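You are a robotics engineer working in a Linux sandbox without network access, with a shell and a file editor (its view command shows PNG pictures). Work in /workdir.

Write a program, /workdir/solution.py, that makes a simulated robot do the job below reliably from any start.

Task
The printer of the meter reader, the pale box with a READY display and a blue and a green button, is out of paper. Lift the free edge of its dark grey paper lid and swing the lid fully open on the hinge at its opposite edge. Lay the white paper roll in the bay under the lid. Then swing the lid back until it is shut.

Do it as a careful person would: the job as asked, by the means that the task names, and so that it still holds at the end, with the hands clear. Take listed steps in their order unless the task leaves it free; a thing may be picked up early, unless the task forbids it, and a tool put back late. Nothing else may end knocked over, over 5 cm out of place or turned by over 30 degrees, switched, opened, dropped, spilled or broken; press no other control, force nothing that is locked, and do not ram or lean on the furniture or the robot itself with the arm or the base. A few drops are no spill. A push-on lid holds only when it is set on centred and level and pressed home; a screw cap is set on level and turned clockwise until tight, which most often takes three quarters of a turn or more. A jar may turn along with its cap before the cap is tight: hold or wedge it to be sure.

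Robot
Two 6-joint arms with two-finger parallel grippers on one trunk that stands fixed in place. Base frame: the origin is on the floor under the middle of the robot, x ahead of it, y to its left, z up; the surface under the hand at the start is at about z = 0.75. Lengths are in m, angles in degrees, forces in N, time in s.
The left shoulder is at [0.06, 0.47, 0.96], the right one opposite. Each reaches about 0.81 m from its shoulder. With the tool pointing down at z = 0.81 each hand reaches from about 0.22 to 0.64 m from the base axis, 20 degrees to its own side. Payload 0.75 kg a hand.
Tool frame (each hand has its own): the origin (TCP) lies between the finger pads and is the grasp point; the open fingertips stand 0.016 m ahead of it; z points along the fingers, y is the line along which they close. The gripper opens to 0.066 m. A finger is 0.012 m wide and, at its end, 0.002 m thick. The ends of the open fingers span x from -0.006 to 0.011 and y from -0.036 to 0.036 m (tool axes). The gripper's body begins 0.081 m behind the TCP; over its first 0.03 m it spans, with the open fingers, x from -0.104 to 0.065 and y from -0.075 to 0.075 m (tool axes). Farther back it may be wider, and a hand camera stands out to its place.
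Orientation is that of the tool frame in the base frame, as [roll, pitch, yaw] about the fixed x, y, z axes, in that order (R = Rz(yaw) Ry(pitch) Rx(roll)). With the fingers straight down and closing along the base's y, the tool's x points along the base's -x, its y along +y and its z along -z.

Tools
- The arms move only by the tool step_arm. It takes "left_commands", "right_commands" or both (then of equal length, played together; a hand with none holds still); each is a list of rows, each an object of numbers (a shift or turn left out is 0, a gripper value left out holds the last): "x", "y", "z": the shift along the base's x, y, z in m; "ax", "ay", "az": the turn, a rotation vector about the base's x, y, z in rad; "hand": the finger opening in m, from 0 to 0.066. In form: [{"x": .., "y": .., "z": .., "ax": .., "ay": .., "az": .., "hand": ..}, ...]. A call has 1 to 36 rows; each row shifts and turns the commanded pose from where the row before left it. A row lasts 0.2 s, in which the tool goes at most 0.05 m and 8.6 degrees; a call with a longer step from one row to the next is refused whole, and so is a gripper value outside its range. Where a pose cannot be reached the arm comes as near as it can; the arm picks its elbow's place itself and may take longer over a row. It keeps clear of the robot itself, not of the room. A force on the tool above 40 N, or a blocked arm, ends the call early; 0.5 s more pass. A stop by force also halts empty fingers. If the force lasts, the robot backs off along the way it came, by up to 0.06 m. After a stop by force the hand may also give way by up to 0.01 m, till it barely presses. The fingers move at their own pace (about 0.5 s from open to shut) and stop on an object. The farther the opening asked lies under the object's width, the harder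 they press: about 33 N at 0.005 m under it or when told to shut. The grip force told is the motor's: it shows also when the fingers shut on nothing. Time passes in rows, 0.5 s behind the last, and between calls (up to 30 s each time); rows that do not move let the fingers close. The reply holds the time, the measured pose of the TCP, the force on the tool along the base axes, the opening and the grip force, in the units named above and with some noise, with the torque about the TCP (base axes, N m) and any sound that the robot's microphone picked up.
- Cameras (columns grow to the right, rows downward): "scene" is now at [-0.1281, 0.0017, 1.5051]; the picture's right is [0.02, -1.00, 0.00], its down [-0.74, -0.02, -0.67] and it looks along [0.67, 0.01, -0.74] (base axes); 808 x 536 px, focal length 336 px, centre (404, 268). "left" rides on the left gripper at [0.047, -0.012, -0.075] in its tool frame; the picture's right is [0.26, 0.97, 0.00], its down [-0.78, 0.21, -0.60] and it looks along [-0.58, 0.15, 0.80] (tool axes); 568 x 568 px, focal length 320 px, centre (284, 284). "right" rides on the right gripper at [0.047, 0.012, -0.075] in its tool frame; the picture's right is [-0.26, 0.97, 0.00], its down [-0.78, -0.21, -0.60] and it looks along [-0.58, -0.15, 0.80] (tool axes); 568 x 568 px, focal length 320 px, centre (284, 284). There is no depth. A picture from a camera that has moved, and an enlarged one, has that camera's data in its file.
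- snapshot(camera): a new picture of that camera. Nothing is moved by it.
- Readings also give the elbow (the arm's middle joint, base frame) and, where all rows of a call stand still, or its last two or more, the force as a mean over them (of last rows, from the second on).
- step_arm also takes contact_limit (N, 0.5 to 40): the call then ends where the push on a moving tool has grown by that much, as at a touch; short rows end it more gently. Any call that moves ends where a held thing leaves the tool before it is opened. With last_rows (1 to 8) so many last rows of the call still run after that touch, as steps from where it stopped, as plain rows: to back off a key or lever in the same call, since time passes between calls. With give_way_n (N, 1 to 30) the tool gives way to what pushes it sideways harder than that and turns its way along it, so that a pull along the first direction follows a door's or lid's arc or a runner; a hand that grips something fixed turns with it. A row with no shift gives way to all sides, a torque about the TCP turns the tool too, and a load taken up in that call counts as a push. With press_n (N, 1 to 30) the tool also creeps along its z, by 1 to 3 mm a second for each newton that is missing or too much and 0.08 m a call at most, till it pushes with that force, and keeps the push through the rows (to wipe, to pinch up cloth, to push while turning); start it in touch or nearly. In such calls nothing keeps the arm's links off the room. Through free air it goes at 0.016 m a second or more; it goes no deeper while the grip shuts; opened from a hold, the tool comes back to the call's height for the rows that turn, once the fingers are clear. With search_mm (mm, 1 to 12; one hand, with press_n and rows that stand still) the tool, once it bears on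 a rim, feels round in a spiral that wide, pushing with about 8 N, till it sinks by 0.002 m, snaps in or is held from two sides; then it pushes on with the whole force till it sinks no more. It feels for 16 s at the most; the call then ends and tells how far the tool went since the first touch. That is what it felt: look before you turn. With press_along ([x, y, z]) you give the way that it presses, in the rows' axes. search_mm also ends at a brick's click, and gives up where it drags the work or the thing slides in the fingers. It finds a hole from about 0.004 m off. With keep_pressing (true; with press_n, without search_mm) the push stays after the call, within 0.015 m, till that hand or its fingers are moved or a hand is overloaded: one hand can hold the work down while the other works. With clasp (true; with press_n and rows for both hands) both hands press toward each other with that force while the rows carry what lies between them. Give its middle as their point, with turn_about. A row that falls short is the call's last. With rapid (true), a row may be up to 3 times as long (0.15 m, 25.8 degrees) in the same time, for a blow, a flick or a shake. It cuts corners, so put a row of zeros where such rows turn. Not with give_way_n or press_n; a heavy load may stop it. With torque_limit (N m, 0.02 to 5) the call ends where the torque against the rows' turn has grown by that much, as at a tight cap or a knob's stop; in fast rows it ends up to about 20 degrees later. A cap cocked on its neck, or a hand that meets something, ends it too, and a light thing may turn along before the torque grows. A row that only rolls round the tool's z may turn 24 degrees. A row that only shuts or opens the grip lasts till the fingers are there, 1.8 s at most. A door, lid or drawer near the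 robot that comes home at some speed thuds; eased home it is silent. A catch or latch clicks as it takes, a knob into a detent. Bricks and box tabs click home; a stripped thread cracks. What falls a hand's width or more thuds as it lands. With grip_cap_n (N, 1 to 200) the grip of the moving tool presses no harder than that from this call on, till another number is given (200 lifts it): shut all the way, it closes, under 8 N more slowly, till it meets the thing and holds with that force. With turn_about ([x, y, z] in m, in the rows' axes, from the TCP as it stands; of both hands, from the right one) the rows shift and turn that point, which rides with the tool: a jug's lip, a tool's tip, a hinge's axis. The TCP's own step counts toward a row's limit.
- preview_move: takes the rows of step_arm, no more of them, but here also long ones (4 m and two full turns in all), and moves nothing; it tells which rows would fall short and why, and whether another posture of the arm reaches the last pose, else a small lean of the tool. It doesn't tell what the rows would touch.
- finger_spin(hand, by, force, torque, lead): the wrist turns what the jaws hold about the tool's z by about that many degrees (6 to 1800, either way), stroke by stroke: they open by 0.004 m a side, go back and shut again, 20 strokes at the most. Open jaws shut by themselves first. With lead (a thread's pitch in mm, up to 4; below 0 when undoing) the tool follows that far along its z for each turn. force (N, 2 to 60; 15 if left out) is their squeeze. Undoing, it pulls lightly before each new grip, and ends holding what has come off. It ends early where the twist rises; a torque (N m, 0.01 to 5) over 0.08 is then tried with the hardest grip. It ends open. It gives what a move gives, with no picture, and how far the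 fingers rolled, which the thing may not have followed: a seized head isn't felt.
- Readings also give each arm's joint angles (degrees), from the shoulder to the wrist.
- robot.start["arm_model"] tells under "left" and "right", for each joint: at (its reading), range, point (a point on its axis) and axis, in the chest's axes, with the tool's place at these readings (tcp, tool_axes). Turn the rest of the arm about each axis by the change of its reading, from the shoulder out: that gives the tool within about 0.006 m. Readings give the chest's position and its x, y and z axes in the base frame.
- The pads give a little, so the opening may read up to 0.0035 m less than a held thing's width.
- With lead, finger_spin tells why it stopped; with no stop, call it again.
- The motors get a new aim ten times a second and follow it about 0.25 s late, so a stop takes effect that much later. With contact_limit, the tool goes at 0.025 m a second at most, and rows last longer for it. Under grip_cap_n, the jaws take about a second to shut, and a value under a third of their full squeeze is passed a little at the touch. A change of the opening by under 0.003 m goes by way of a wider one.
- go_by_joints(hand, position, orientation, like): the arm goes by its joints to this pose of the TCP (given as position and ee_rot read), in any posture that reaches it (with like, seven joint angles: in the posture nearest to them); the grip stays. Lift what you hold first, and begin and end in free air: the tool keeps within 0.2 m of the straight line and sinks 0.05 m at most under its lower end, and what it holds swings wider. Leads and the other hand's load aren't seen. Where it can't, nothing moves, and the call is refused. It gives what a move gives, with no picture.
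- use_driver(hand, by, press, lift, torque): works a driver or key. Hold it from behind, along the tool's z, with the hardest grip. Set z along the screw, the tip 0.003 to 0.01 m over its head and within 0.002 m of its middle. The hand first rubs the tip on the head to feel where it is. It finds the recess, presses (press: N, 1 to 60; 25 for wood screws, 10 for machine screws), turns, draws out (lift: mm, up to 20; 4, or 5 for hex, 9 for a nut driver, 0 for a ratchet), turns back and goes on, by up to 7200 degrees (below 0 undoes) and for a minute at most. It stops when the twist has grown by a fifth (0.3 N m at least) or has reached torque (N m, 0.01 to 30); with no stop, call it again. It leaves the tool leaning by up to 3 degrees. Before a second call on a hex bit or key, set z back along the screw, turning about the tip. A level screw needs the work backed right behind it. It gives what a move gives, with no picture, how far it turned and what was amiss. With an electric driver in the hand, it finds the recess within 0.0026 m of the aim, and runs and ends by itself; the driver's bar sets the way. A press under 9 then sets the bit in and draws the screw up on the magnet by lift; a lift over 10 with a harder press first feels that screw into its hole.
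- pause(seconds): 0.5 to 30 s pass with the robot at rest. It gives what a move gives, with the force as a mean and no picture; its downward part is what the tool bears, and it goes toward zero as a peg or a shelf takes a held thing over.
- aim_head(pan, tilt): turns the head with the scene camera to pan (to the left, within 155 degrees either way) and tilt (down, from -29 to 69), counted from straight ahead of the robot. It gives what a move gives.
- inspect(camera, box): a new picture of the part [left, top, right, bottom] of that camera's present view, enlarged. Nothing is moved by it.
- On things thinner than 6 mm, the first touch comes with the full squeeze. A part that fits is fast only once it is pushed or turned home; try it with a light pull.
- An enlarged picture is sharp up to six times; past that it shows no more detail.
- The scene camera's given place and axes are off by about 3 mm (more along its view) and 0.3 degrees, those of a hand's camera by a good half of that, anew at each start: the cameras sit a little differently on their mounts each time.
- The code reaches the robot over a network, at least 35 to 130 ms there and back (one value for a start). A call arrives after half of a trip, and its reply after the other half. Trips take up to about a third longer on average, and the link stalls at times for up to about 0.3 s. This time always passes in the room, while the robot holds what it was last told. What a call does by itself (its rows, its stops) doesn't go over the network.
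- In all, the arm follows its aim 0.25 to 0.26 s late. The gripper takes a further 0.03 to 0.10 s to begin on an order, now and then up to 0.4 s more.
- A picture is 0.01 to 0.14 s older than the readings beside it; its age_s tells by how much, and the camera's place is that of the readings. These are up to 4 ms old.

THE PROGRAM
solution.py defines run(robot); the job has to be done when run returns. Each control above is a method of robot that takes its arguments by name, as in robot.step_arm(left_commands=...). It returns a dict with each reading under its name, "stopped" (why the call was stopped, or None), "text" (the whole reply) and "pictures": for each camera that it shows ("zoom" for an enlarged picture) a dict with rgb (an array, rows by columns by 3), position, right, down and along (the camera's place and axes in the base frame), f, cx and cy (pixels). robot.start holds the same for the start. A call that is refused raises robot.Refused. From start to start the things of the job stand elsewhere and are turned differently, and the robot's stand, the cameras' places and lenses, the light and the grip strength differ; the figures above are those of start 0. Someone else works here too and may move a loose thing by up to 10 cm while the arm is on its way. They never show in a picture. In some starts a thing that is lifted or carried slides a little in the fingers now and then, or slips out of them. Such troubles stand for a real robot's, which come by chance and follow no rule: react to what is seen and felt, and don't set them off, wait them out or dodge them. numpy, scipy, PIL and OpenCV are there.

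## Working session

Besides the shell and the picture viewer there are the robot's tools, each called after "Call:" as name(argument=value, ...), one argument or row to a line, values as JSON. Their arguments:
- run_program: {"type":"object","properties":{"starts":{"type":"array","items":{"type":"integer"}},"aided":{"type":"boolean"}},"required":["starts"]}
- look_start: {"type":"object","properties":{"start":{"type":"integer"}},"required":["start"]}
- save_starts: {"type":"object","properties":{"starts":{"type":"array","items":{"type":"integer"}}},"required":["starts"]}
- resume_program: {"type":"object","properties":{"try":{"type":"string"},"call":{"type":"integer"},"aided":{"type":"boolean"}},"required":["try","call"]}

Start 0 reads:
time_s: 0.0
left_position: [0.2989, 0.1908, 1.0964]
left_ee_rot: [179.5, -0.3, -180.0]
left_wrist_force: [-0.5, 0.1, 0.4]
left_moment: [0.01, 0.02, 0.02]
left_finger_gap: 0.066
left_grip_force: 0.1
left_joint angles: [49.5, 2.4, 0.0, 80.2, -0.1, 98.0, 49.4]
left_elbow: [0.107, 0.4151, 1.2571]
right_position: [0.3331, -0.1198, 1.0404]
right_ee_rot: [-179.4, -0.5, -179.9]
right_wrist_force: [-1.0, 0.5, 0.6]
right_moment: [0.02, -0.05, 0.01]
right_finger_gap: 0.066
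right_grip_force: 0.3
right_joint angles: [52.1, 17.5, 0.0, 70.2, 0.1, 93.1, 51.9]
right_elbow: [0.15, -0.354, 1.2279]
chest position: [0.0001, -0.0001, 0.9602]
chest axes: [[1.0, 0.0, 0.0], [0.0, 1.0, 0.0], [0.0, 0.0, 1.0]]
head pan, tilt: [1.3, 47.9]
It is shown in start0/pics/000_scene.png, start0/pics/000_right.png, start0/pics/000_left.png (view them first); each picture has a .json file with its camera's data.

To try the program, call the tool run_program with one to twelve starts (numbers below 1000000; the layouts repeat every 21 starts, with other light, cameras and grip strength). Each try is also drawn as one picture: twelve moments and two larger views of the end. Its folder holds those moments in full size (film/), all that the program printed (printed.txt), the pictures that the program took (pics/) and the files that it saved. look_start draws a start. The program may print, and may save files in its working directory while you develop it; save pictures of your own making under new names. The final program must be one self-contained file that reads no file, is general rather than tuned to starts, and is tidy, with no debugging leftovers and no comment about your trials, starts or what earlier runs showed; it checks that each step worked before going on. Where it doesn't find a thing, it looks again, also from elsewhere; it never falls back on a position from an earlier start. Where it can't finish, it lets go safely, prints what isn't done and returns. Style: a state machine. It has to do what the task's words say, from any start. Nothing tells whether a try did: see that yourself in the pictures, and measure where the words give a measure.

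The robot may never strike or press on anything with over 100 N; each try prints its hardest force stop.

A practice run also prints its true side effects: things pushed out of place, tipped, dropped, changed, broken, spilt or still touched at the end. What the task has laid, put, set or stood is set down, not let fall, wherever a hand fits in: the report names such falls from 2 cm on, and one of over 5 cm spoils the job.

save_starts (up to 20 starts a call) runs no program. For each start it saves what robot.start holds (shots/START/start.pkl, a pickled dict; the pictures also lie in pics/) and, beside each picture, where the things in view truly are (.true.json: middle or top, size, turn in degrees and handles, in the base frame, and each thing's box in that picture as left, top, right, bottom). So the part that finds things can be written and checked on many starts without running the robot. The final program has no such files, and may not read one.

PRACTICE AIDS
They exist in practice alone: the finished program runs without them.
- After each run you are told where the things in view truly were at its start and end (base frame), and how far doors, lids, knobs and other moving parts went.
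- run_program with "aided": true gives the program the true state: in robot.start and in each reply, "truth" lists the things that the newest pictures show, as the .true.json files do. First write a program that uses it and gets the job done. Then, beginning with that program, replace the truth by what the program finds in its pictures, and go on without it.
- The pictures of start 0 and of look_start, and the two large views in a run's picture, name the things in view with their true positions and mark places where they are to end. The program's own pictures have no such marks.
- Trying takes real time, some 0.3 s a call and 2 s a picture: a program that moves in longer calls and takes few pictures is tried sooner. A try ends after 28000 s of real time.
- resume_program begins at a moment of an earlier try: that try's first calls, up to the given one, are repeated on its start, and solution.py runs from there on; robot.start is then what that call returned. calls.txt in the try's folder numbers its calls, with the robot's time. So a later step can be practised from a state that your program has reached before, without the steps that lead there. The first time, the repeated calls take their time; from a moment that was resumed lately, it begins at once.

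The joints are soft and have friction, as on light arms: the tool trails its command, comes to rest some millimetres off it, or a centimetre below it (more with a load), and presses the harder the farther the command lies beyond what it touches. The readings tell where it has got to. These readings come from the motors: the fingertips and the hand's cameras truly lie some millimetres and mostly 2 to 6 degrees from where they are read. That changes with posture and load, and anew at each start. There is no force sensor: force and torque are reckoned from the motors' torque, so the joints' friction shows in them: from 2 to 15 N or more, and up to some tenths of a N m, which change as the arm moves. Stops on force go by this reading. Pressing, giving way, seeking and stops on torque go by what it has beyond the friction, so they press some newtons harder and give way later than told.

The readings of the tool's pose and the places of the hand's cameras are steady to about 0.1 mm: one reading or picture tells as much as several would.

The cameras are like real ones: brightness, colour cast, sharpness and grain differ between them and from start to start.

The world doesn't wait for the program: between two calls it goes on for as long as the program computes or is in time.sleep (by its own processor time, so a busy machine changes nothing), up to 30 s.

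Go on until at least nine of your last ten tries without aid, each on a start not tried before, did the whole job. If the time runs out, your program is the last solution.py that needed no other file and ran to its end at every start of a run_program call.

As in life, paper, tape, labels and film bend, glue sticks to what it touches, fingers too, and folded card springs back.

```bash
cd /workdir; ls -laR . | head -50; cat start0/pics/*.json; nproc; free -g; python3 -c "import cv2, scipy, numpy; print(cv2.__version__, scipy.__version__, numpy.__version__)"
```

```text
.:
total 16
drwxr-xr-x  4 agent agent 4096 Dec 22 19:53 .
drwxr-xr-x 22 root  root  4096 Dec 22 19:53 ..
drwxr-xr-x  2 agent agent 4096 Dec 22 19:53 pics
drwxr-xr-x  3 agent agent 4096 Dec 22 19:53 start0

./pics:
total 8
drwxr-xr-x 2 agent agent 4096 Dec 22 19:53 .
drwxr-xr-x 4 agent agent 4096 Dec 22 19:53 ..

./start0:
total 12
drwxr-xr-x 3 agent agent 4096 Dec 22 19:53 .
drwxr-xr-x 4 agent agent 4096 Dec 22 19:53 ..
drwxr-xr-x 2 agent agent 4096 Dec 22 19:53 pics

./start0/pics:
total 1556
drwxr-xr-x 2 agent agent   4096 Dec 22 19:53 .
drwxr-xr-x 3 agent agent   4096 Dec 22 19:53 ..
-rw-r--r-- 1 agent agent    196 Jan  1  1970 000_left.json
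-rw-r--r-- 1 agent agent 490072 Jan  1  1970 000_left.png
-rw-r--r-- 1 agent agent    198 Jan  1  1970 000_right.json
-rw-r--r-- 1 agent agent 442860 Jan  1  1970 000_right.png
-rw-r--r-- 1 agent agent    198 Jan  1  1970 000_scene.json
-rw-r--r-- 1 agent agent 634853 Jan  1  1970 000_scene.png
{"position": [0.2525, 0.1779, 1.1714], "right": [-0.2546, 0.967, 0.0085], "down": [0.7786, 0.1997, 0.5949], "along": [0.5736, 0.158, -0.8038], "f": 320.1, "cx": 284.0, "cy": 284.0, "age_s": 0.046}{"position": [0.2876, -0.1056, 1.1163], "right": [0.2553, 0.9668, -0.0116], "down": [0.78, -0.1989, 0.5935], "along": [0.5714, -0.1605, -0.8048], "f": 320.1, "cx": 284.0, "cy": 284.0, "age_s": 0.05}{"position": [-0.1281, 0.0017, 1.5051], "right": [0.0219, -0.9998, 0.0], "down": [-0.7413, -0.0163, -0.671], "along": [0.6708, 0.0147, -0.7415], "f": 336.4, "cx": 404.0, "cy": 268.0, "age_s": 0.038}2
               total        used        free      shared  buff/cache   available
Mem:               3           0           3           0           0           3
Swap:              0           0           0
4.12.0 1.16.1 2.3.5
```

View /workdir/start0/pics/000_scene.png

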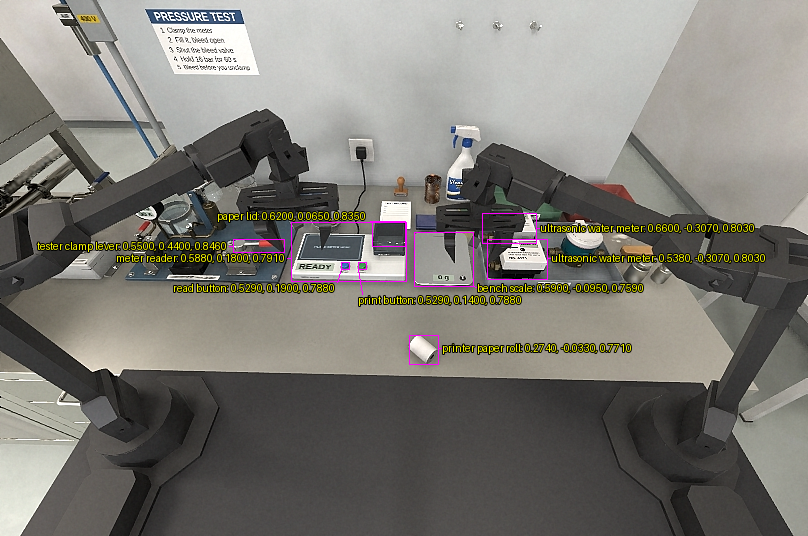

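View /workdir/start0/pics/000_right.png

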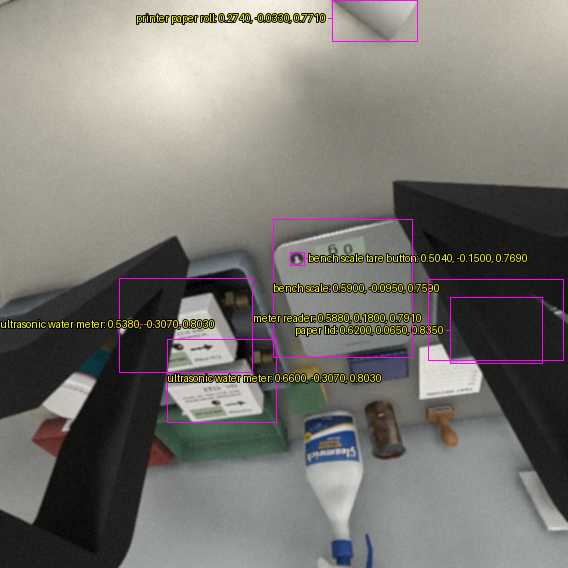

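View /workdir/start0/pics/000_left.png

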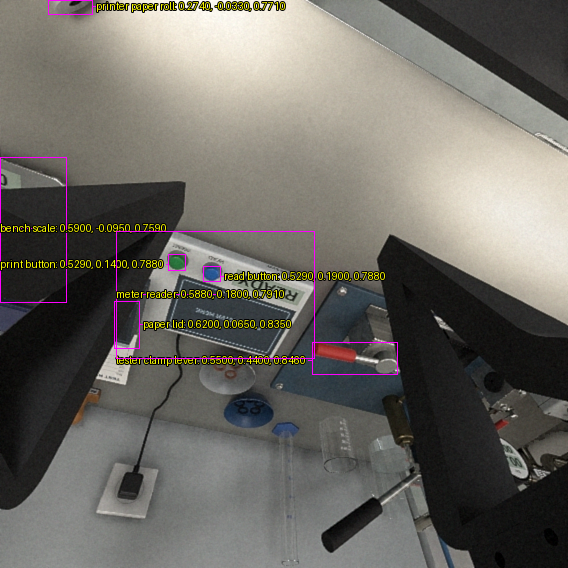

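Call:
save_starts(
  starts=[0,1,2,3,4,5,6,7,8,9,10,11,12,13,14,15,16,17,18,19],
)

```text
shots/0: start.pkl, pics/000_scene.true.json, pics/000_right.true.json, pics/000_left.true.json
shots/1: start.pkl, pics/000_scene.true.json, pics/000_right.true.json, pics/000_left.true.json
shots/2: start.pkl, pics/000_scene.true.json, pics/000_right.true.json, pics/000_left.true.json
shots/3: start.pkl, pics/000_scene.true.json, pics/000_right.true.json, pics/000_left.true.json
shots/4: start.pkl, pics/000_scene.true.json, pics/000_right.true.json, pics/000_left.true.json
shots/5: start.pkl, pics/000_scene.true.json, pics/000_right.true.json, pics/000_left.true.json
shots/6: start.pkl, pics/000_scene.true.json, pics/000_right.true.json, pics/000_left.true.json
shots/7: start.pkl, pics/000_scene.true.json, pics/000_right.true.json, pics/000_left.true.json
shots/8: start.pkl, pics/000_scene.true.json, pics/000_right.true.json, pics/000_left.true.json
shots/9: start.pkl, pics/000_scene.true.json, pics/000_right.true.json, pics/000_left.true.json
shots/10: start.pkl, pics/000_scene.true.json, pics/000_right.true.json, pics/000_left.true.json
shots/11: start.pkl, pics/000_scene.true.json, pics/000_right.true.json, pics/000_left.true.json
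shots/12: start.pkl, pics/000_scene.true.json, pics/000_right.true.json, pics/000_left.true.json
shots/13: start.pkl, pics/000_scene.true.json, pics/000_right.true.json, pics/000_left.true.json
shots/14: start.pkl, pics/000_scene.true.json, pics/000_right.true.json, pics/000_left.true.json
shots/15: start.pkl, pics/000_scene.true.json, pics/000_right.true.json, pics/000_left.true.json
shots/16: start.pkl, pics/000_scene.true.json, pics/000_right.true.json, pics/000_left.true.json
shots/17: start.pkl, pics/000_scene.true.json, pics/000_right.true.json, pics/000_left.true.json
shots/18: start.pkl, pics/000_scene.true.json, pics/000_right.true.json, pics/000_left.true.json
shots/19: start.pkl, pics/000_scene.true.json, pics/000_right.true.json, pics/000_left.true.json
```

Call:
save_starts(
  starts=[20,21,22,23,24,25,26,27,28,29,30,31,32,33,34,35,36,37,38,39],
)

```text
shots/20: start.pkl, pics/000_scene.true.json, pics/000_right.true.json, pics/000_left.true.json
shots/21: start.pkl, pics/000_scene.true.json, pics/000_right.true.json, pics/000_left.true.json
shots/22: start.pkl, pics/000_scene.true.json, pics/000_right.true.json, pics/000_left.true.json
shots/23: start.pkl, pics/000_scene.true.json, pics/000_right.true.json, pics/000_left.true.json
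shots/24: start.pkl, pics/000_scene.true.json, pics/000_right.true.json, pics/000_left.true.json
shots/25: start.pkl, pics/000_scene.true.json, pics/000_right.true.json, pics/000_left.true.json
shots/26: start.pkl, pics/000_scene.true.json, pics/000_right.true.json, pics/000_left.true.json
shots/27: start.pkl, pics/000_scene.true.json, pics/000_right.true.json, pics/000_left.true.json
shots/28: start.pkl, pics/000_scene.true.json, pics/000_right.true.json, pics/000_left.true.json
shots/29: start.pkl, pics/000_scene.true.json, pics/000_right.true.json, pics/000_left.true.json
shots/30: start.pkl, pics/000_scene.true.json, pics/000_right.true.json, pics/000_left.true.json
shots/31: start.pkl, pics/000_scene.true.json, pics/000_right.true.json, pics/000_left.true.json
shots/32: start.pkl, pics/000_scene.true.json, pics/000_right.true.json, pics/000_left.true.json
shots/33: start.pkl, pics/000_scene.true.json, pics/000_right.true.json, pics/000_left.true.json
shots/34: start.pkl, pics/000_scene.true.json, pics/000_right.true.json, pics/000_left.true.json
shots/35: start.pkl, pics/000_scene.true.json, pics/000_right.true.json, pics/000_left.true.json
shots/36: start.pkl, pics/000_scene.true.json, pics/000_right.true.json, pics/000_left.true.json
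shots/37: start.pkl, pics/000_scene.true.json, pics/000_right.true.json, pics/000_left.true.json
shots/38: start.pkl, pics/000_scene.true.json, pics/000_right.true.json, pics/000_left.true.json
shots/39: start.pkl, pics/000_scene.true.json, pics/000_right.true.json, pics/000_left.true.json
```

```bash
cd /workdir; ls shots/0 shots/0/pics; cat shots/0/pics/000_scene.true.json; python3 -c "
import pickle
s=pickle.load(open('shots/0/start.pkl','rb'))
for k,v in s.items():
    if k=='pictures':
        for c,p in v.items(): print(c,{a:(b if a!='rgb' else b.shape) for a,b in p.items()})
    else: print(k,':',repr(v))
"
```

```text
shots/0:
pics
start.pkl

shots/0/pics:
000_left.json
000_left.png
000_left.true.json
000_right.json
000_right.png
000_right.true.json
000_scene.json
000_scene.png
000_scene.true.json
{"time_s": 0.0, "things": [{"name": "paper lid", "centre": [0.62, 0.065, 0.835], "handles": [[0.569, 0.065, 0.835]], "moves": "turns", "axis": [0.0, 1.0, 0.0], "pivot": [0.67, 0.18, 0.835], "now": -0.0, "shut_open": [0.0, 105.0], "box": [372, 221, 405, 246]}, {"name": "printer paper roll", "centre": [0.274, -0.033, 0.771], "size": [0.057, 0.042, 0.042], "yaw": -132.0, "tilt": 0, "foot_top_z": [0.75, 0.792], "box": [409, 335, 438, 364]}, {"name": "bench scale tare button", "centre": [0.504, -0.15, 0.769], "handles": [[0.504, -0.15, 0.771]], "moves": "slides", "axis": [0.0, 0.0, -1.0], "now": -0.0, "shut_open": [0.0, 0.002]}, {"name": "ultrasonic water meter", "centre": [0.538, -0.307, 0.803], "size": [0.162, 0.09, 0.098], "yaw": -90.0, "tilt": 0, "foot_top_z": [0.754, 0.852], "box": [487, 239, 547, 279]}, {"name": "bench scale", "centre": [0.59, -0.095, 0.759], "size": [0.17, 0.22, 0.018], "yaw": -90.0, "tilt": 0, "foot_top_z": [0.75, 0.768], "box": [414, 232, 473, 286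]}, {"name": "read button", "centre": [0.529, 0.19, 0.788], "handles": [[0.529, 0.19, 0.793]], "moves": "slides", "axis": [0.0, 0.0, -1.0], "now": -0.0, "shut_open": [0.0, 0.004], "box": [341, 262, 349, 269]}, {"name": "print button", "centre": [0.529, 0.14, 0.788], "handles": [[0.529, 0.14, 0.793]], "moves": "slides", "axis": [0.0, 0.0, -1.0], "now": -0.0, "shut_open": [0.0, 0.004], "box": [358, 262, 366, 269]}, {"name": "tester clamp lever", "centre": [0.55, 0.44, 0.846], "handles": [[0.55, 0.39, 0.852]], "moves": "turns", "axis": [0.0, 0.0, 1.0], "pivot": [0.55, 0.485, 0.83], "now": 0.0, "shut_open": [0.0, 90.0], "box": [233, 239, 284, 252]}, {"name": "meter reader", "centre": [0.588, 0.18, 0.791], "size": [0.33, 0.175, 0.082], "yaw": -90.0, "tilt": 0, "foot_top_z": [0.75, 0.832], "box": [291, 222, 406, 281]}, {"name": "ultrasonic water meter", "centre": [0.66, -0.307, 0.803], "size": [0.162, 0.09, 0.098], "yaw": -90.0, "tilt": 0, "foot_top_z": [0.754, 0.852], "box": [482, 213, 536, 243]}]}stopped : None
text : 'time_s: 0.0\nleft_position: [0.2989, 0.1908, 1.0964]\nleft_ee_rot: [179.5, -0.3, -180.0]\nleft_wrist_force: [-0.5, 0.1, 0.4]\nleft_moment: [0.01, 0.02, 0.02]\nleft_finger_gap: 0.066\nleft_grip_force: 0.1\nleft_joint angles: [49.5, 2.4, 0.0, 80.2, -0.1, 98.0, 49.4]\nleft_elbow: [0.107, 0.4151, 1.2571]\nright_position: [0.3331, -0.1198, 1.0404]\nright_ee_rot: [-179.4, -0.5, -179.9]\nright_wrist_force: [-1.0, 0.5, 0.6]\nright_moment: [0.02, -0.05, 0.01]\nright_finger_gap: 0.066\nright_grip_force: 0.3\nright_joint angles: [52.1, 17.5, 0.0, 70.2, 0.1, 93.1, 51.9]\nright_elbow: [0.15, -0.354, 1.2279]\nchest position: [0.0001, -0.0001, 0.9602]\nchest axes: [[1.0, 0.0, 0.0], [0.0, 1.0, 0.0], [0.0, 0.0, 1.0]]\nhead pan, tilt: [1.3, 47.9]'
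time_s : 0.0
left_position : [0.2989, 0.1908, 1.0964]
left_ee_rot : [179.5, -0.3, -180.0]
left_wrist_force : [-0.5, 0.1, 0.4]
left_moment : [0.01, 0.02, 0.02]
left_finger_gap : 0.066
left_grip_force : 0.1
left_joint angles : [49.5, 2.4, 0.0, 80.2, -0.1, 98.0, 49.4]
left_elbow : [0.107, 0.4151, 1.2571]
right_position : [0.3331, -0.1198, 1.0404]
right_ee_rot : [-179.4, -0.5, -179.9]
right_wrist_force : [-1.0, 0.5, 0.6]
right_moment : [0.02, -0.05, 0.01]
right_finger_gap : 0.066
right_grip_force : 0.3
right_joint angles : [52.1, 17.5, 0.0, 70.2, 0.1, 93.1, 51.9]
right_elbow : [0.15, -0.354, 1.2279]
chest position : [0.0001, -0.0001, 0.9602]
chest axes : [[1.0, 0.0, 0.0], [0.0, 1.0, 0.0], [0.0, 0.0, 1.0]]
head pan, tilt : [1.3, 47.9]
scene {'position': array([-0.1281,  0.0017,  1.5051]), 'right': array([ 0.0219, -0.9998,  0.    ]), 'down': array([-0.7413, -0.0163, -0.671 ]), 'along': array([ 0.6708,  0.0147, -0.7415]), 'f': 336.4, 'cx': 404.0, 'cy': 268.0, 'age_s': 0.038, 'rgb': (536, 808, 3)}
right {'position': array([ 0.2876, -0.1056,  1.1163]), 'right': array([ 0.2553,  0.9668, -0.0116]), 'down': array([ 0.78  , -0.1989,  0.5935]), 'along': array([ 0.5714, -0.1605, -0.8048]), 'f': 320.1, 'cx': 284.0, 'cy': 284.0, 'age_s': 0.05, 'rgb': (568, 568, 3)}
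left {'position': array([0.2525, 0.1779, 1.1714]), 'right': array([-0.2546,  0.967 ,  0.0085]), 'down': array([0.7786, 0.1997, 0.5949]), 'along': array([ 0.5736,  0.158 , -0.8038]), 'f': 320.1, 'cx': 284.0, 'cy': 284.0, 'age_s': 0.046, 'rgb': (568, 568, 3)}
arm_model : {'left': {'at': [49.47, 2.39, 0.0, 80.18, -0.07, 98.03, 49.4], 'range': [[-175.0, 175.0], [-104.0, 70.0], [0.0, 0.0], [2.0, 178.0], [-175.0, 175.0], [-105.0, 126.0], [-175.0, 175.0]], 'point': [[0.06, 0.47, -0.048], [0.06, 0.47, 0.0], [0.06, 0.47, 0.0], [0.1068, 0.4153, 0.2973], [0.2357, 0.2645, 0.3231], [0.3001, 0.1892, 0.3361], [0.2995, 0.1901, 0.2313]], 'axis': [[0.0, 0.0, -1.0], [0.7601, 0.6499, 0.0], [0.0, 0.0, 0.0], [0.7601, 0.6499, 0.0], [-0.6444, 0.7537, -0.1294], [0.76, 0.65, 0.0013], [0.0058, -0.0087, 0.9999]], 'slides': [False, False, False, False, False, False, False], 'tcp': [0.299, 0.1909, 0.1363], 'tool_axes': [[-1.0, 0.0002, 0.005], [0.0002, 1.0, 0.0087], [-0.005, 0.0087, -1.0]]}, 'right': {'at': [52.06, 17.53, 0.0, 70.15, 0.05, 93.05, 51.92], 'range': [[-175.0, 175.0], [-104.0, 70.0], [0.0, 0.0], [2.0, 178.0], [-175.0, 175.0], [-105.0, 126.0], [-175.0, 175.0]], 'point': [[0.06, -0.47, -0.0481], [0.06, -0.47, 0.0], [0.06, -0.47, 0.0], [0.1505, -0.3539, 0.2681], [0.2734, -0.1964, 0.2762], [0.3348, -0.1176, 0.2802], [0.3339, -0.1186, 0.1755]], 'axis': [[0.0, 0.0, 1.0], [-0.7886, 0.6149, 0.0], [0.0, 0.0, 0.0], [-0.7886, 0.6149, 0.0], [0.6144, 0.788, 0.0404], [-0.7886, 0.6149, 0.0009], [-0.0087, -0.0096, -0.9999]], 'slides': [False, False, False, False, False, False, False], 'tcp': [0.3331, -0.1195, 0.0805], 'tool_axes': [[-1.0, -0.0016, 0.0079], [-0.0017, 1.0, -0.0096], [-0.0079, -0.0096, -0.9999]]}}
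```

```bash
cd /workdir; python3 -c "
import json,pickle
for i in range(40):
    t=json.load(open(f'shots/{i}/pics/000_scene.true.json'))['things']
    d={x['name']:x for x in t}
    s=pickle.load(open(f'shots/{i}/start.pkl','rb'))
    l=d.get('paper lid'); r=d.get('printer paper roll'); m=d.get('meter reader')
    print(i, 'lid',l and (l['centre'],l['handles'],l['axis'],l['shut_open']), 'rd', m and (m['centre'],m['size'],m['yaw']),'roll', r and (r['centre'],r['size'],r['yaw'],r['tilt']), s['head pan, tilt'])
"
python3 -c "
from PIL import Image
import numpy as np
W=Image.new('RGB',(808*2,536*3))
for k in range(4):
  for j in range(6):
    i=k*6+j
    W.paste(Image.open(f'/workdir/shots/{i}/pics/000_scene.png'),((j%2)*808,(j//2)*536))
  W.save(f'/workdir/pics/m{k}.png')
"
```

```text
0 lid ([0.62, 0.065, 0.835], [[0.569, 0.065, 0.835]], [0.0, 1.0, 0.0], [0.0, 105.0]) rd ([0.588, 0.18, 0.791], [0.33, 0.175, 0.082], -90.0) roll ([0.274, -0.033, 0.771], [0.057, 0.042, 0.042], -132.0, 0) [1.3, 47.9]
1 lid ([0.62, 0.065, 0.835], [[0.569, 0.065, 0.835]], [0.0, 1.0, 0.0], [0.0, 105.0]) rd None roll ([0.371, 0.147, 0.771], [0.057, 0.042, 0.042], -178.0, 0) [31.0, 49.0]
2 lid ([0.62, 0.065, 0.835], [[0.569, 0.065, 0.835]], [0.0, 1.0, 0.0], [0.0, 105.0]) rd ([0.588, 0.18, 0.791], [0.33, 0.175, 0.082], -90.0) roll ([0.23, -0.046, 0.771], [0.057, 0.042, 0.042], 77.0, 0) [-11.8, 59.4]
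3 lid ([0.62, 0.065, 0.835], [[0.569, 0.065, 0.835]], [0.0, 1.0, 0.0], [0.0, 105.0]) rd ([0.588, 0.18, 0.791], [0.33, 0.175, 0.082], -90.0) roll ([0.274, -0.048, 0.771], [0.057, 0.042, 0.042], 141.0, 0) [-18.0, 45.9]
4 lid ([0.62, 0.065, 0.835], [[0.569, 0.065, 0.835]], [0.0, 1.0, 0.0], [0.0, 105.0]) rd ([0.588, 0.18, 0.791], [0.33, 0.175, 0.082], -90.0) roll ([0.325, 0.08, 0.771], [0.057, 0.042, 0.042], -162.0, 0) [22.7, 49.1]
5 lid ([0.62, 0.065, 0.835], [[0.569, 0.065, 0.835]], [0.0, 1.0, 0.0], [0.0, 105.0]) rd ([0.588, 0.18, 0.791], [0.33, 0.175, 0.082], -90.0) roll ([0.27, 0.005, 0.771], [0.057, 0.042, 0.042], 169.0, 0) [-9.0, 45.2]
6 lid ([0.62, 0.115, 0.835], [[0.569, 0.115, 0.835]], [0.0, 1.0, 0.0], [0.0, 105.0]) rd ([0.588, 0.23, 0.791], [0.33, 0.175, 0.082], -90.0) roll ([0.257, -0.002, 0.771], [0.057, 0.042, 0.042], -86.0, 0) [-1.9, 51.2]
7 lid ([0.62, 0.065, 0.835], [[0.569, 0.065, 0.835]], [0.0, 1.0, 0.0], [0.0, 105.0]) rd ([0.588, 0.18, 0.791], [0.33, 0.175, 0.082], -90.0) roll ([0.263, 0.11, 0.771], [0.057, 0.042, 0.042], 151.0, 0) [14.2, 56.1]
8 lid ([0.62, 0.065, 0.835], [[0.569, 0.065, 0.835]], [0.0, 1.0, 0.0], [0.0, 105.0]) rd ([0.588, 0.18, 0.791], [0.33, 0.175, 0.082], -90.0) roll ([0.431, 0.05, 0.771], [0.057, 0.042, 0.042], -3.0, 0) [-11.1, 39.1]
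9 lid ([0.62, 0.065, 0.835], [[0.569, 0.065, 0.835]], [0.0, 1.0, 0.0], [0.0, 105.0]) rd ([0.588, 0.18, 0.791], [0.33, 0.175, 0.082], -90.0) roll ([0.358, 0.041, 0.771], [0.057, 0.042, 0.042], -130.0, 0) [-10.7, 51.1]
10 lid ([0.62, 0.065, 0.835], [[0.569, 0.065, 0.835]], [0.0, 1.0, 0.0], [0.0, 105.0]) rd ([0.588, 0.18, 0.791], [0.33, 0.175, 0.082], -90.0) roll ([0.347, 0.011, 0.771], [0.057, 0.042, 0.042], -69.0, 0) [25.7, 50.1]
11 lid ([0.62, 0.065, 0.835], [[0.569, 0.065, 0.835]], [0.0, 1.0, 0.0], [0.0, 105.0]) rd ([0.588, 0.18, 0.791], [0.33, 0.175, 0.082], -90.0) roll ([0.405, 0.021, 0.771], [0.057, 0.042, 0.042], -8.0, 0) [18.3, 38.9]
12 lid ([0.62, 0.065, 0.835], [[0.569, 0.065, 0.835]], [0.0, 1.0, 0.0], [0.0, 105.0]) rd ([0.588, 0.18, 0.791], [0.33, 0.175, 0.082], -90.0) roll ([0.263, -0.033, 0.771], [0.057, 0.042, 0.042], -48.0, 0) [-9.7, 49.1]
13 lid ([0.392, 0.484, 0.836], [[0.356, 0.448, 0.835]], [-0.71, 0.71, 0.0], [0.0, 105.0]) rd ([0.288, 0.542, 0.791], [0.33, 0.175, 0.082], -45.0) roll ([0.219, 0.18, 0.771], [0.057, 0.042, 0.042], 130.0, 0) [47.8, 58.6]
14 lid ([0.62, 0.065, 0.835], [[0.569, 0.065, 0.835]], [0.0, 1.0, 0.0], [0.0, 105.0]) rd ([0.588, 0.18, 0.791], [0.33, 0.175, 0.082], -90.0) roll ([0.235, 0.062, 0.771], [0.057, 0.042, 0.042], 78.0, 0) [13.5, 53.0]
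15 lid ([0.62, 0.065, 0.835], [[0.569, 0.065, 0.835]], [0.0, 1.0, 0.0], [0.0, 105.0]) rd ([0.588, 0.18, 0.791], [0.33, 0.175, 0.082], -90.0) roll ([0.254, 0.083, 0.771], [0.057, 0.042, 0.042], 63.0, 0) [30.8, 52.3]
16 lid ([0.62, 0.065, 0.835], [[0.569, 0.065, 0.835]], [0.0, 1.0, 0.0], [0.0, 105.0]) rd ([0.588, 0.18, 0.791], [0.33, 0.175, 0.082], -90.0) roll ([0.257, 0.07, 0.771], [0.057, 0.042, 0.042], -77.0, 0) [27.0, 49.9]
17 lid ([0.62, 0.065, 0.835], [[0.569, 0.065, 0.835]], [0.0, 1.0, 0.0], [0.0, 105.0]) rd ([0.588, 0.18, 0.791], [0.33, 0.175, 0.082], -90.0) roll ([0.241, 0.022, 0.771], [0.057, 0.042, 0.042], -178.0, 0) [18.1, 52.9]
18 lid ([0.62, 0.115, 0.835], [[0.569, 0.115, 0.835]], [0.0, 1.0, 0.0], [0.0, 105.0]) rd ([0.588, 0.23, 0.791], [0.33, 0.175, 0.082], -90.0) roll ([0.29, -0.06, 0.771], [0.057, 0.042, 0.042], 34.0, 0) [5.7, 45.6]
19 lid ([0.62, 0.165, 0.835], [[0.569, 0.165, 0.835]], [0.0, 1.0, 0.0], [0.0, 105.0]) rd ([0.588, 0.28, 0.791], [0.33, 0.175, 0.082], -90.0) roll ([0.418, -0.016, 0.771], [0.057, 0.042, 0.042], -94.0, 0) [-0.3, 38.2]
20 lid ([0.62, 0.115, 0.835], [[0.569, 0.115, 0.835]], [0.0, 1.0, 0.0], [0.0, 105.0]) rd ([0.588, 0.23, 0.791], [0.33, 0.175, 0.082], -90.0) roll ([0.364, 0.177, 0.771], [0.057, 0.042, 0.042], -54.0, 0) [16.6, 43.4]
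21 lid ([0.62, 0.065, 0.835], [[0.569, 0.065, 0.835]], [0.0, 1.0, 0.0], [0.0, 105.0]) rd ([0.588, 0.18, 0.791], [0.33, 0.175, 0.082], -90.0) roll ([0.274, -0.033, 0.771], [0.057, 0.042, 0.042], -133.0, 0) [16.0, 47.6]
22 lid ([0.62, 0.065, 0.835], [[0.569, 0.065, 0.835]], [0.0, 1.0, 0.0], [0.0, 105.0]) rd ([0.588, 0.18, 0.791], [0.33, 0.175, 0.082], -90.0) roll ([0.371, 0.147, 0.771], [0.057, 0.042, 0.042], -178.0, 0) [24.1, 57.4]
23 lid ([0.62, 0.065, 0.835], [[0.569, 0.065, 0.835]], [0.0, 1.0, 0.0], [0.0, 105.0]) rd ([0.588, 0.18, 0.791], [0.33, 0.175, 0.082], -90.0) roll ([0.23, -0.046, 0.771], [0.057, 0.042, 0.042], 77.0, 0) [0.1, 48.3]
24 lid ([0.62, 0.065, 0.835], [[0.569, 0.065, 0.835]], [0.0, 1.0, 0.0], [0.0, 105.0]) rd ([0.588, 0.18, 0.791], [0.33, 0.175, 0.082], -90.0) roll ([0.274, -0.048, 0.771], [0.057, 0.042, 0.042], 141.0, 0) [3.1, 52.6]
25 lid ([0.62, 0.065, 0.835], [[0.569, 0.065, 0.835]], [0.0, 1.0, 0.0], [0.0, 105.0]) rd ([0.588, 0.18, 0.791], [0.33, 0.175, 0.082], -90.0) roll ([0.325, 0.08, 0.771], [0.057, 0.042, 0.042], -162.0, 0) [2.4, 45.4]
26 lid ([0.62, 0.065, 0.835], [[0.569, 0.065, 0.835]], [0.0, 1.0, 0.0], [0.0, 105.0]) rd ([0.588, 0.18, 0.791], [0.33, 0.175, 0.082], -90.0) roll ([0.27, 0.005, 0.771], [0.057, 0.042, 0.042], 169.0, 0) [5.1, 54.5]
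27 lid ([0.62, 0.115, 0.835], [[0.569, 0.115, 0.835]], [0.0, 1.0, 0.0], [0.0, 105.0]) rd ([0.588, 0.23, 0.791], [0.33, 0.175, 0.082], -90.0) roll ([0.257, -0.002, 0.771], [0.057, 0.042, 0.042], -86.0, 0) [6.6, 55.9]
28 lid ([0.62, 0.065, 0.835], [[0.569, 0.065, 0.835]], [0.0, 1.0, 0.0], [0.0, 105.0]) rd ([0.588, 0.18, 0.791], [0.33, 0.175, 0.082], -90.0) roll ([0.263, 0.11, 0.771], [0.057, 0.042, 0.042], 151.0, 0) [13.9, 55.2]
29 lid ([0.62, 0.065, 0.835], [[0.569, 0.065, 0.835]], [0.0, 1.0, 0.0], [0.0, 105.0]) rd ([0.588, 0.18, 0.791], [0.33, 0.175, 0.082], -90.0) roll ([0.431, 0.05, 0.771], [0.057, 0.042, 0.042], -3.0, 0) [20.8, 36.4]
30 lid ([0.62, 0.065, 0.835], [[0.569, 0.065, 0.835]], [0.0, 1.0, 0.0], [0.0, 105.0]) rd ([0.588, 0.18, 0.791], [0.33, 0.175, 0.082], -90.0) roll ([0.358, 0.041, 0.771], [0.057, 0.042, 0.042], -130.0, 0) [25.3, 54.8]
31 lid ([0.62, 0.065, 0.835], [[0.569, 0.065, 0.835]], [0.0, 1.0, 0.0], [0.0, 105.0]) rd ([0.588, 0.18, 0.791], [0.33, 0.175, 0.082], -90.0) roll ([0.347, 0.011, 0.771], [0.057, 0.042, 0.042], -69.0, 0) [3.7, 41.1]
32 lid ([0.62, 0.065, 0.835], [[0.569, 0.065, 0.835]], [0.0, 1.0, 0.0], [0.0, 105.0]) rd ([0.588, 0.18, 0.791], [0.33, 0.175, 0.082], -90.0) roll ([0.405, 0.021, 0.771], [0.057, 0.042, 0.042], -8.0, 0) [-9.6, 38.6]
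33 lid ([0.62, 0.065, 0.835], [[0.569, 0.065, 0.835]], [0.0, 1.0, 0.0], [0.0, 105.0]) rd ([0.588, 0.18, 0.791], [0.33, 0.175, 0.082], -90.0) roll ([0.263, -0.033, 0.771], [0.057, 0.042, 0.042], -48.0, 0) [19.3, 59.2]
34 lid ([0.392, 0.484, 0.836], [[0.356, 0.448, 0.835]], [-0.71, 0.71, 0.0], [0.0, 105.0]) rd ([0.288, 0.542, 0.791], [0.33, 0.175, 0.082], -45.0) roll ([0.219, 0.18, 0.771], [0.057, 0.042, 0.042], 130.0, 0) [12.3, 44.9]
35 lid ([0.62, 0.065, 0.835], [[0.569, 0.065, 0.835]], [0.0, 1.0, 0.0], [0.0, 105.0]) rd ([0.588, 0.18, 0.791], [0.33, 0.175, 0.082], -90.0) roll ([0.235, 0.062, 0.771], [0.057, 0.042, 0.042], 78.0, 0) [12.6, 45.2]
36 lid ([0.62, 0.065, 0.835], [[0.569, 0.065, 0.835]], [0.0, 1.0, 0.0], [0.0, 105.0]) rd None roll ([0.254, 0.083, 0.771], [0.057, 0.042, 0.042], 63.0, 0) [11.3, 47.7]
37 lid ([0.62, 0.065, 0.835], [[0.569, 0.065, 0.835]], [0.0, 1.0, 0.0], [0.0, 105.0]) rd ([0.588, 0.18, 0.791], [0.33, 0.175, 0.082], -90.0) roll ([0.257, 0.07, 0.771], [0.057, 0.042, 0.042], -77.0, 0) [1.1, 57.5]
38 lid ([0.62, 0.065, 0.835], [[0.569, 0.065, 0.835]], [0.0, 1.0, 0.0], [0.0, 105.0]) rd ([0.588, 0.18, 0.791], [0.33, 0.175, 0.082], -90.0) roll ([0.241, 0.022, 0.771], [0.057, 0.042, 0.042], -178.0, 0) [9.9, 51.0]
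39 lid ([0.62, 0.115, 0.835], [[0.569, 0.115, 0.835]], [0.0, 1.0, 0.0], [0.0, 105.0]) rd ([0.588, 0.23, 0.791], [0.33, 0.175, 0.082], -90.0) roll ([0.29, -0.06, 0.771], [0.057, 0.042, 0.042], 34.0, 0) [-11.2, 44.5]
```

View /workdir/pics/m0.png

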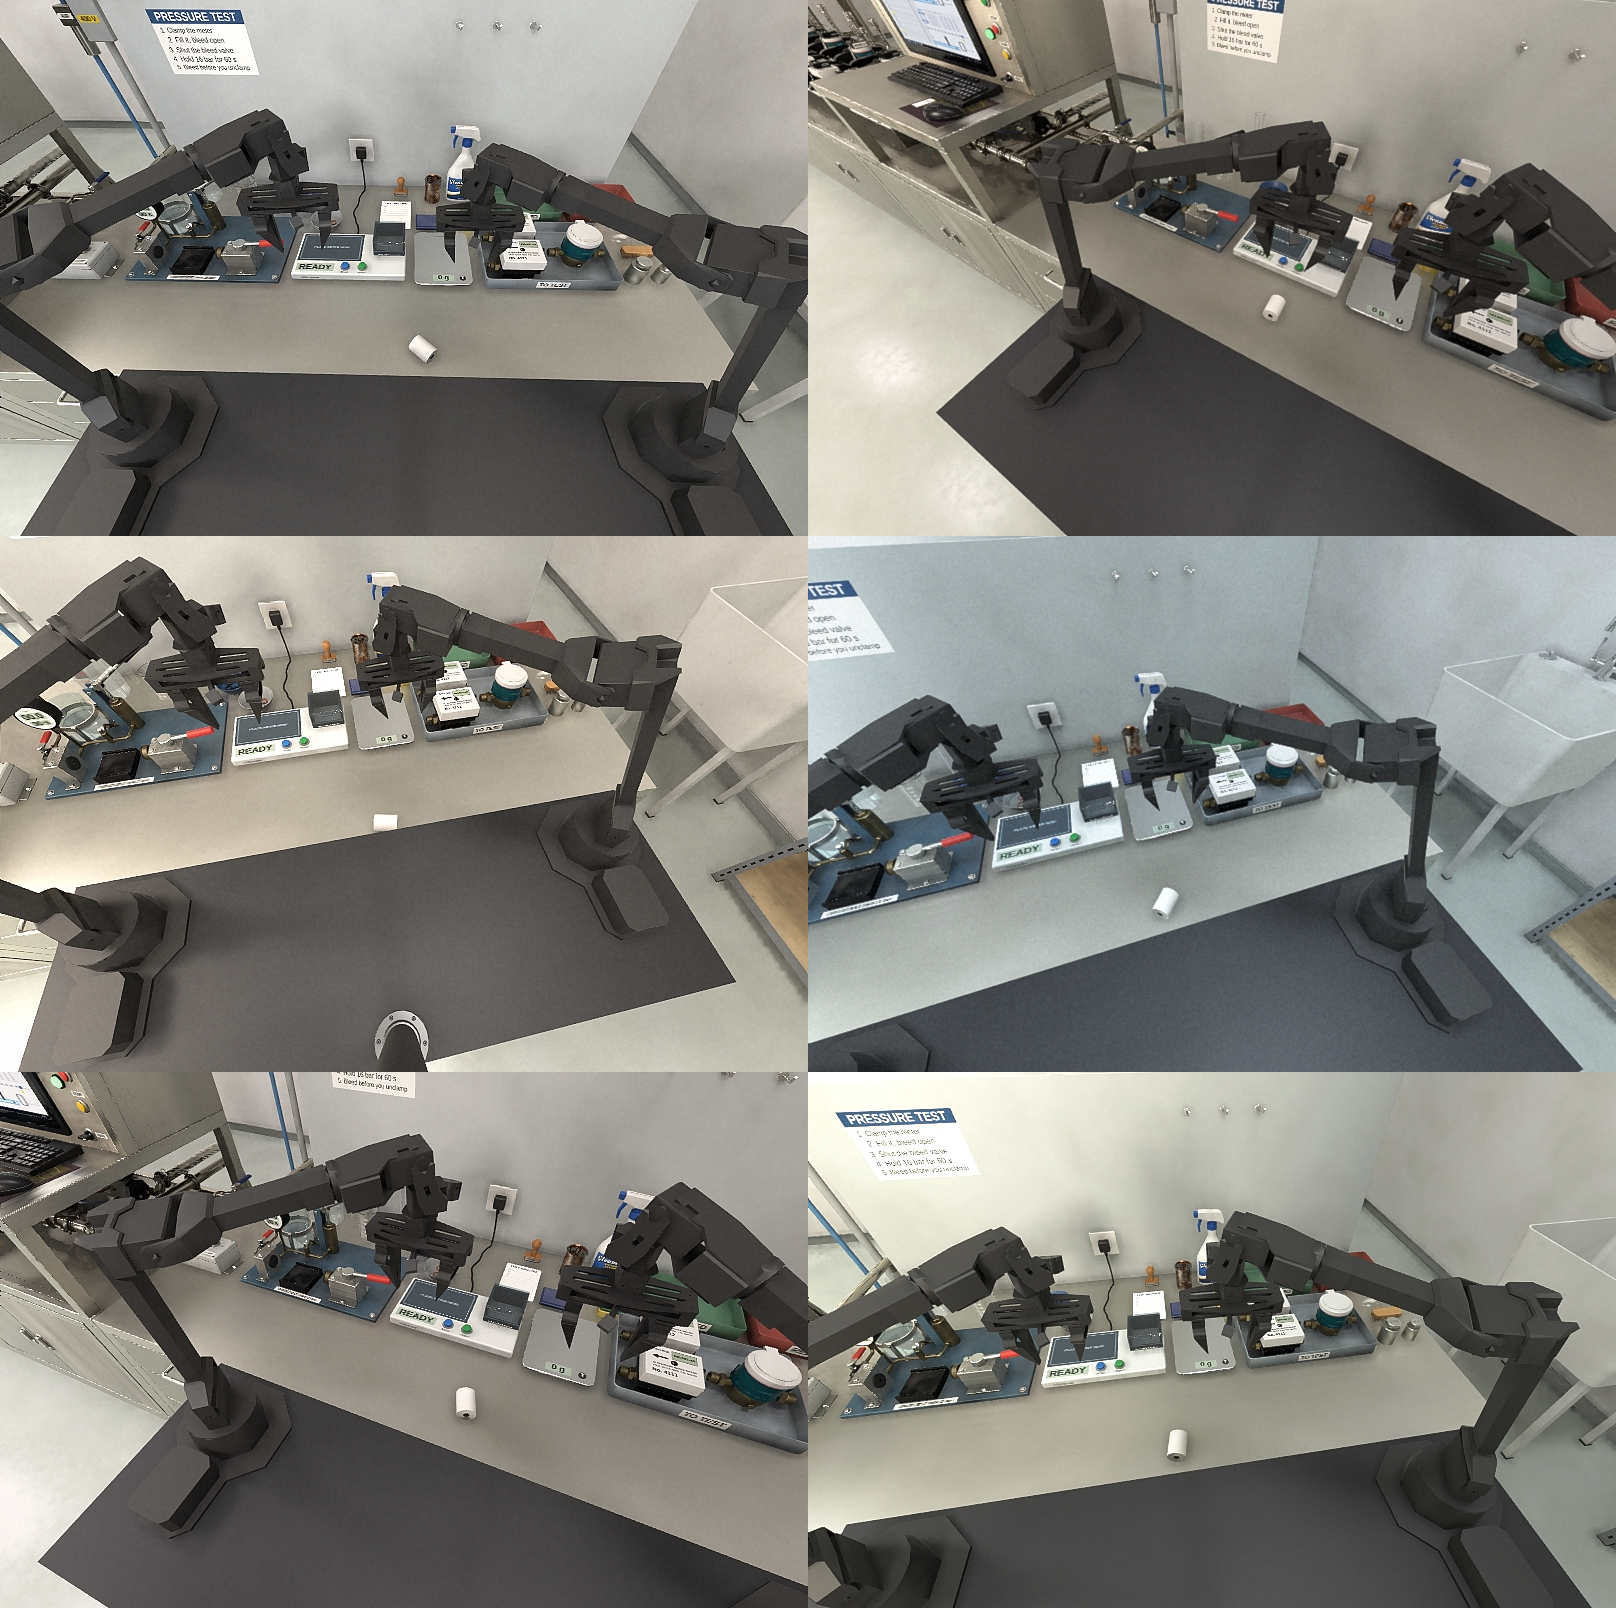

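View /workdir/pics/m2.png

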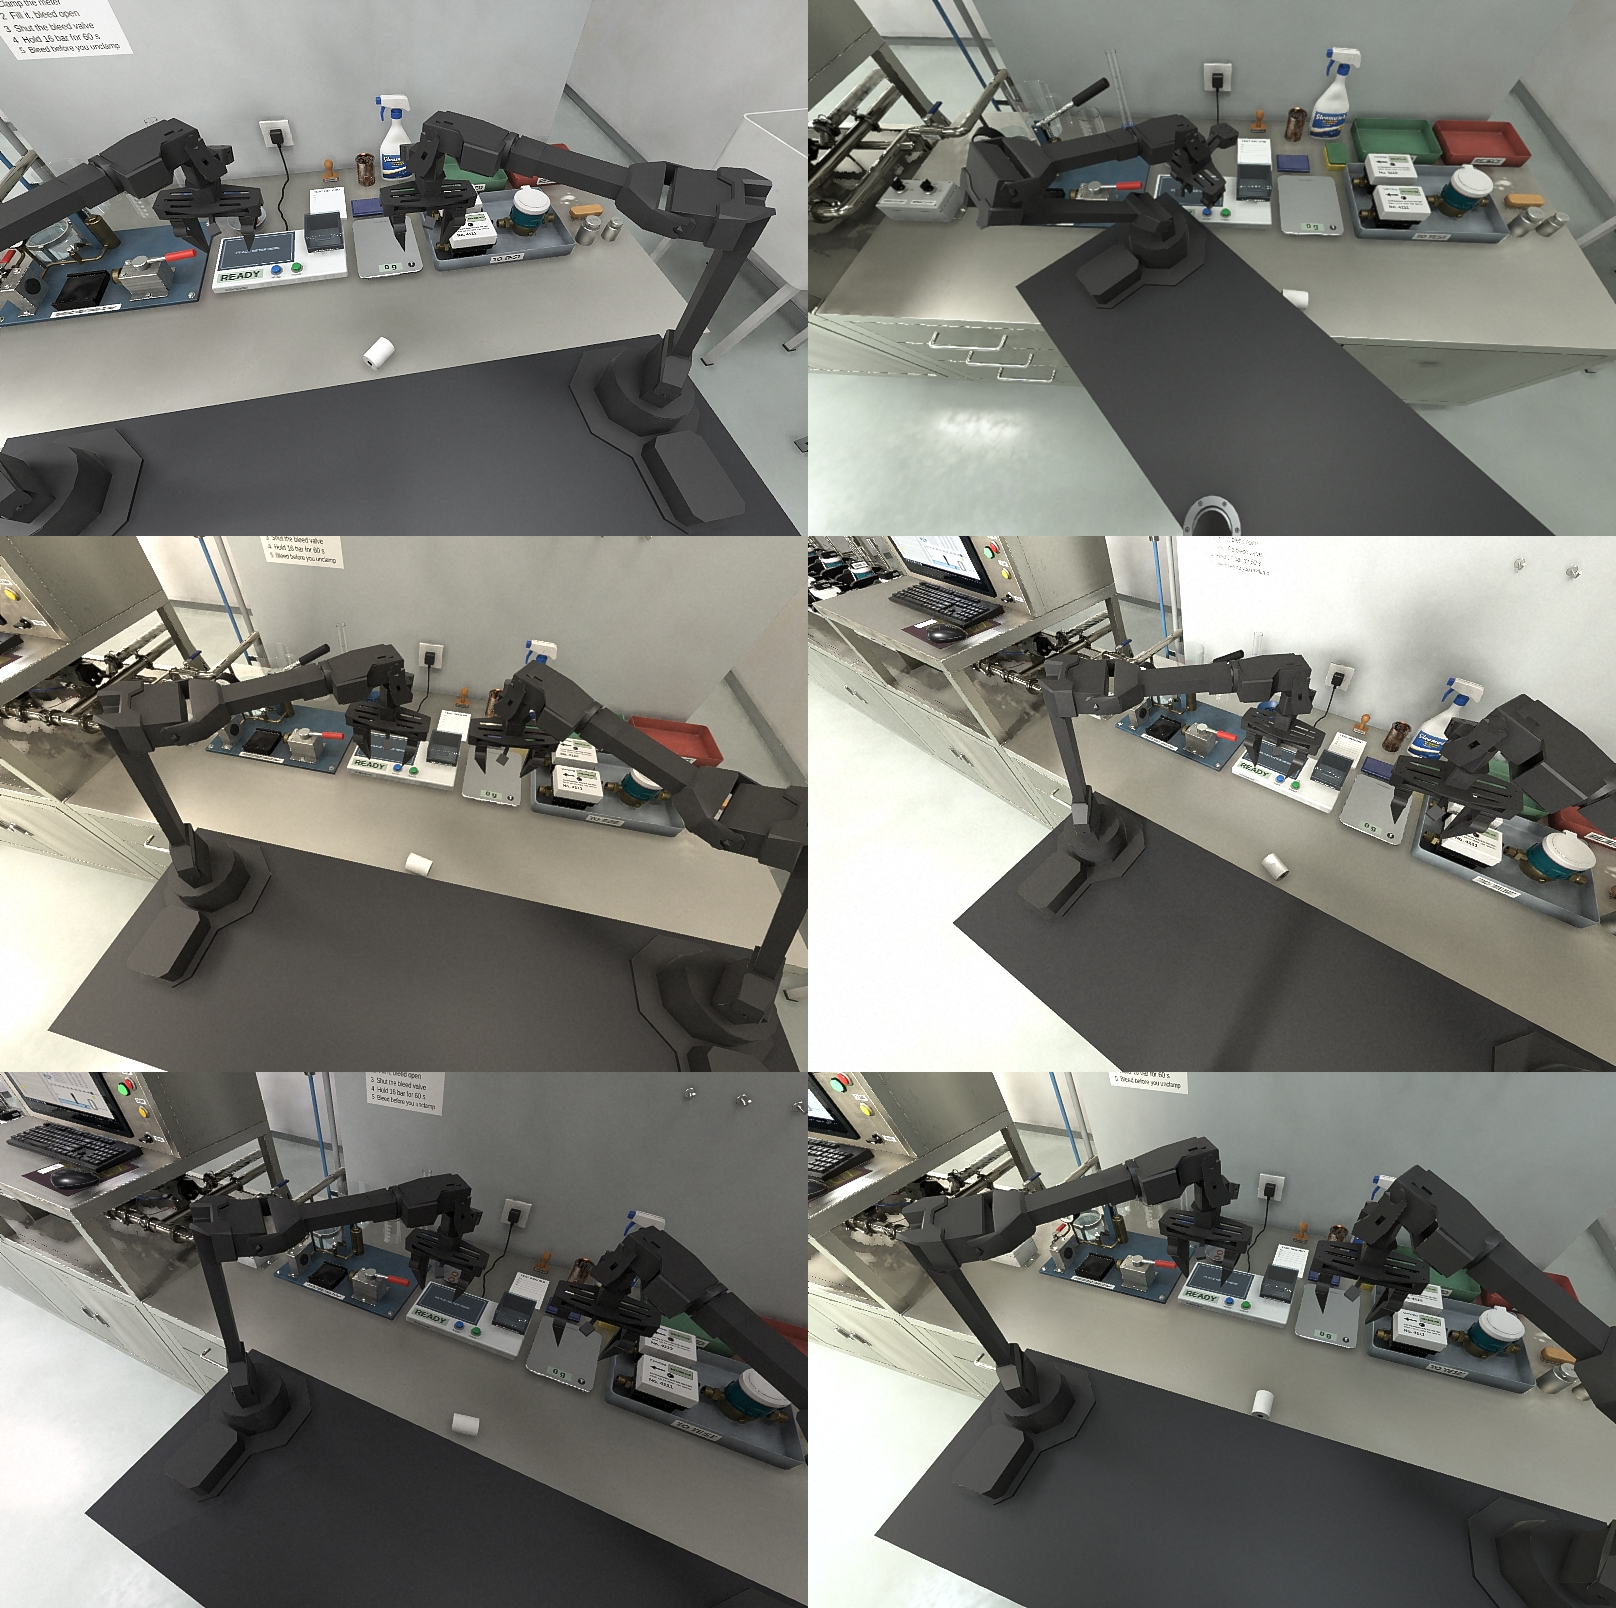

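```bash
cd /workdir; cat > solution.py <<'EOF'
import numpy as np, cv2, pickle
from scipy.spatial.transform import Rotation as Rot

def proj(p, X):
    d = np.asarray(X) - p['position']
    return np.array([p['cx'] + p['f']*d@p['right']/(d@p['along']), p['cy'] + p['f']*d@p['down']/(d@p['along'])])

def tool(az, tilt, roll=0):
    # az: heading, tilt: from straight down toward heading
    R0 = np.diag([-1.,1,-1])
    return (Rot.from_euler('z',az,degrees=True)*Rot.from_euler('y',-tilt,degrees=True)).as_matrix()@R0@Rot.from_euler('z',roll,degrees=True).as_matrix()

class A:
    def __init__(s, robot, side):
        s.r=robot; s.side=side
        s.p=np.array(robot.start[side+'_position']); s.R=Rot.from_euler('xyz',robot.start[side+'_ee_rot'],degrees=True).as_matrix()
    def go(s,p,R,hand=None,step=0.03,**kw):
        p=np.array(p,float); d=p-s.p; rv=Rot.from_matrix(R@s.R.T).as_rotvec()
        n=int(max(1,np.ceil(np.linalg.norm(d)/step),np.ceil(np.linalg.norm(rv)/0.12)))
        row=dict(zip(['x','y','z','ax','ay','az'],map(float,np.r_[d,rv]/n)))
        if hand is not None: row['hand']=hand
        o=s.r.step_arm(**{s.side+'_commands':[row]*n+[{}]*2},**kw)
        s.p=p; s.R=R
        print('cmd',p.round(4),Rot.from_matrix(R).as_euler('xyz',degrees=True).round(1)); print(o['text']); print(list(o.get('pictures',{})))
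        return o

def run(robot):
    print(robot.start.get('truth'))
    p=robot.start['pictures']['scene']
    c=proj(p,[0.62,0.065,0.82])
    o=robot.inspect(camera='scene',box=[int(c[0]-45),int(c[1]-35),int(c[0]+45),int(c[1]+35)])
    print(o['text'],{k:(v if k!='rgb' else v.shape) for k,v in o['pictures']['zoom'].items()})
    L=A(robot,'left')
    o=L.go([0.45,0.065,0.93],tool(0,45))
    robot.snapshot(camera='left')
    robot.snapshot(camera='scene')
    o=L.go([0.50,0.065,0.86],tool(0,80))
    robot.snapshot(camera='left')
    robot.snapshot(camera='scene')
    o=L.go([0.52,0.13,0.88],tool(-35,60))
    robot.snapshot(camera='left')
    robot.snapshot(camera='scene')
    o=L.go([0.52,0.13,0.88],tool(-35,60),hand=0.0)
    robot.pause(seconds=1)
    robot.snapshot(camera='left')
    robot.snapshot(camera='scene')
EOF
```

```text
(no output)
```

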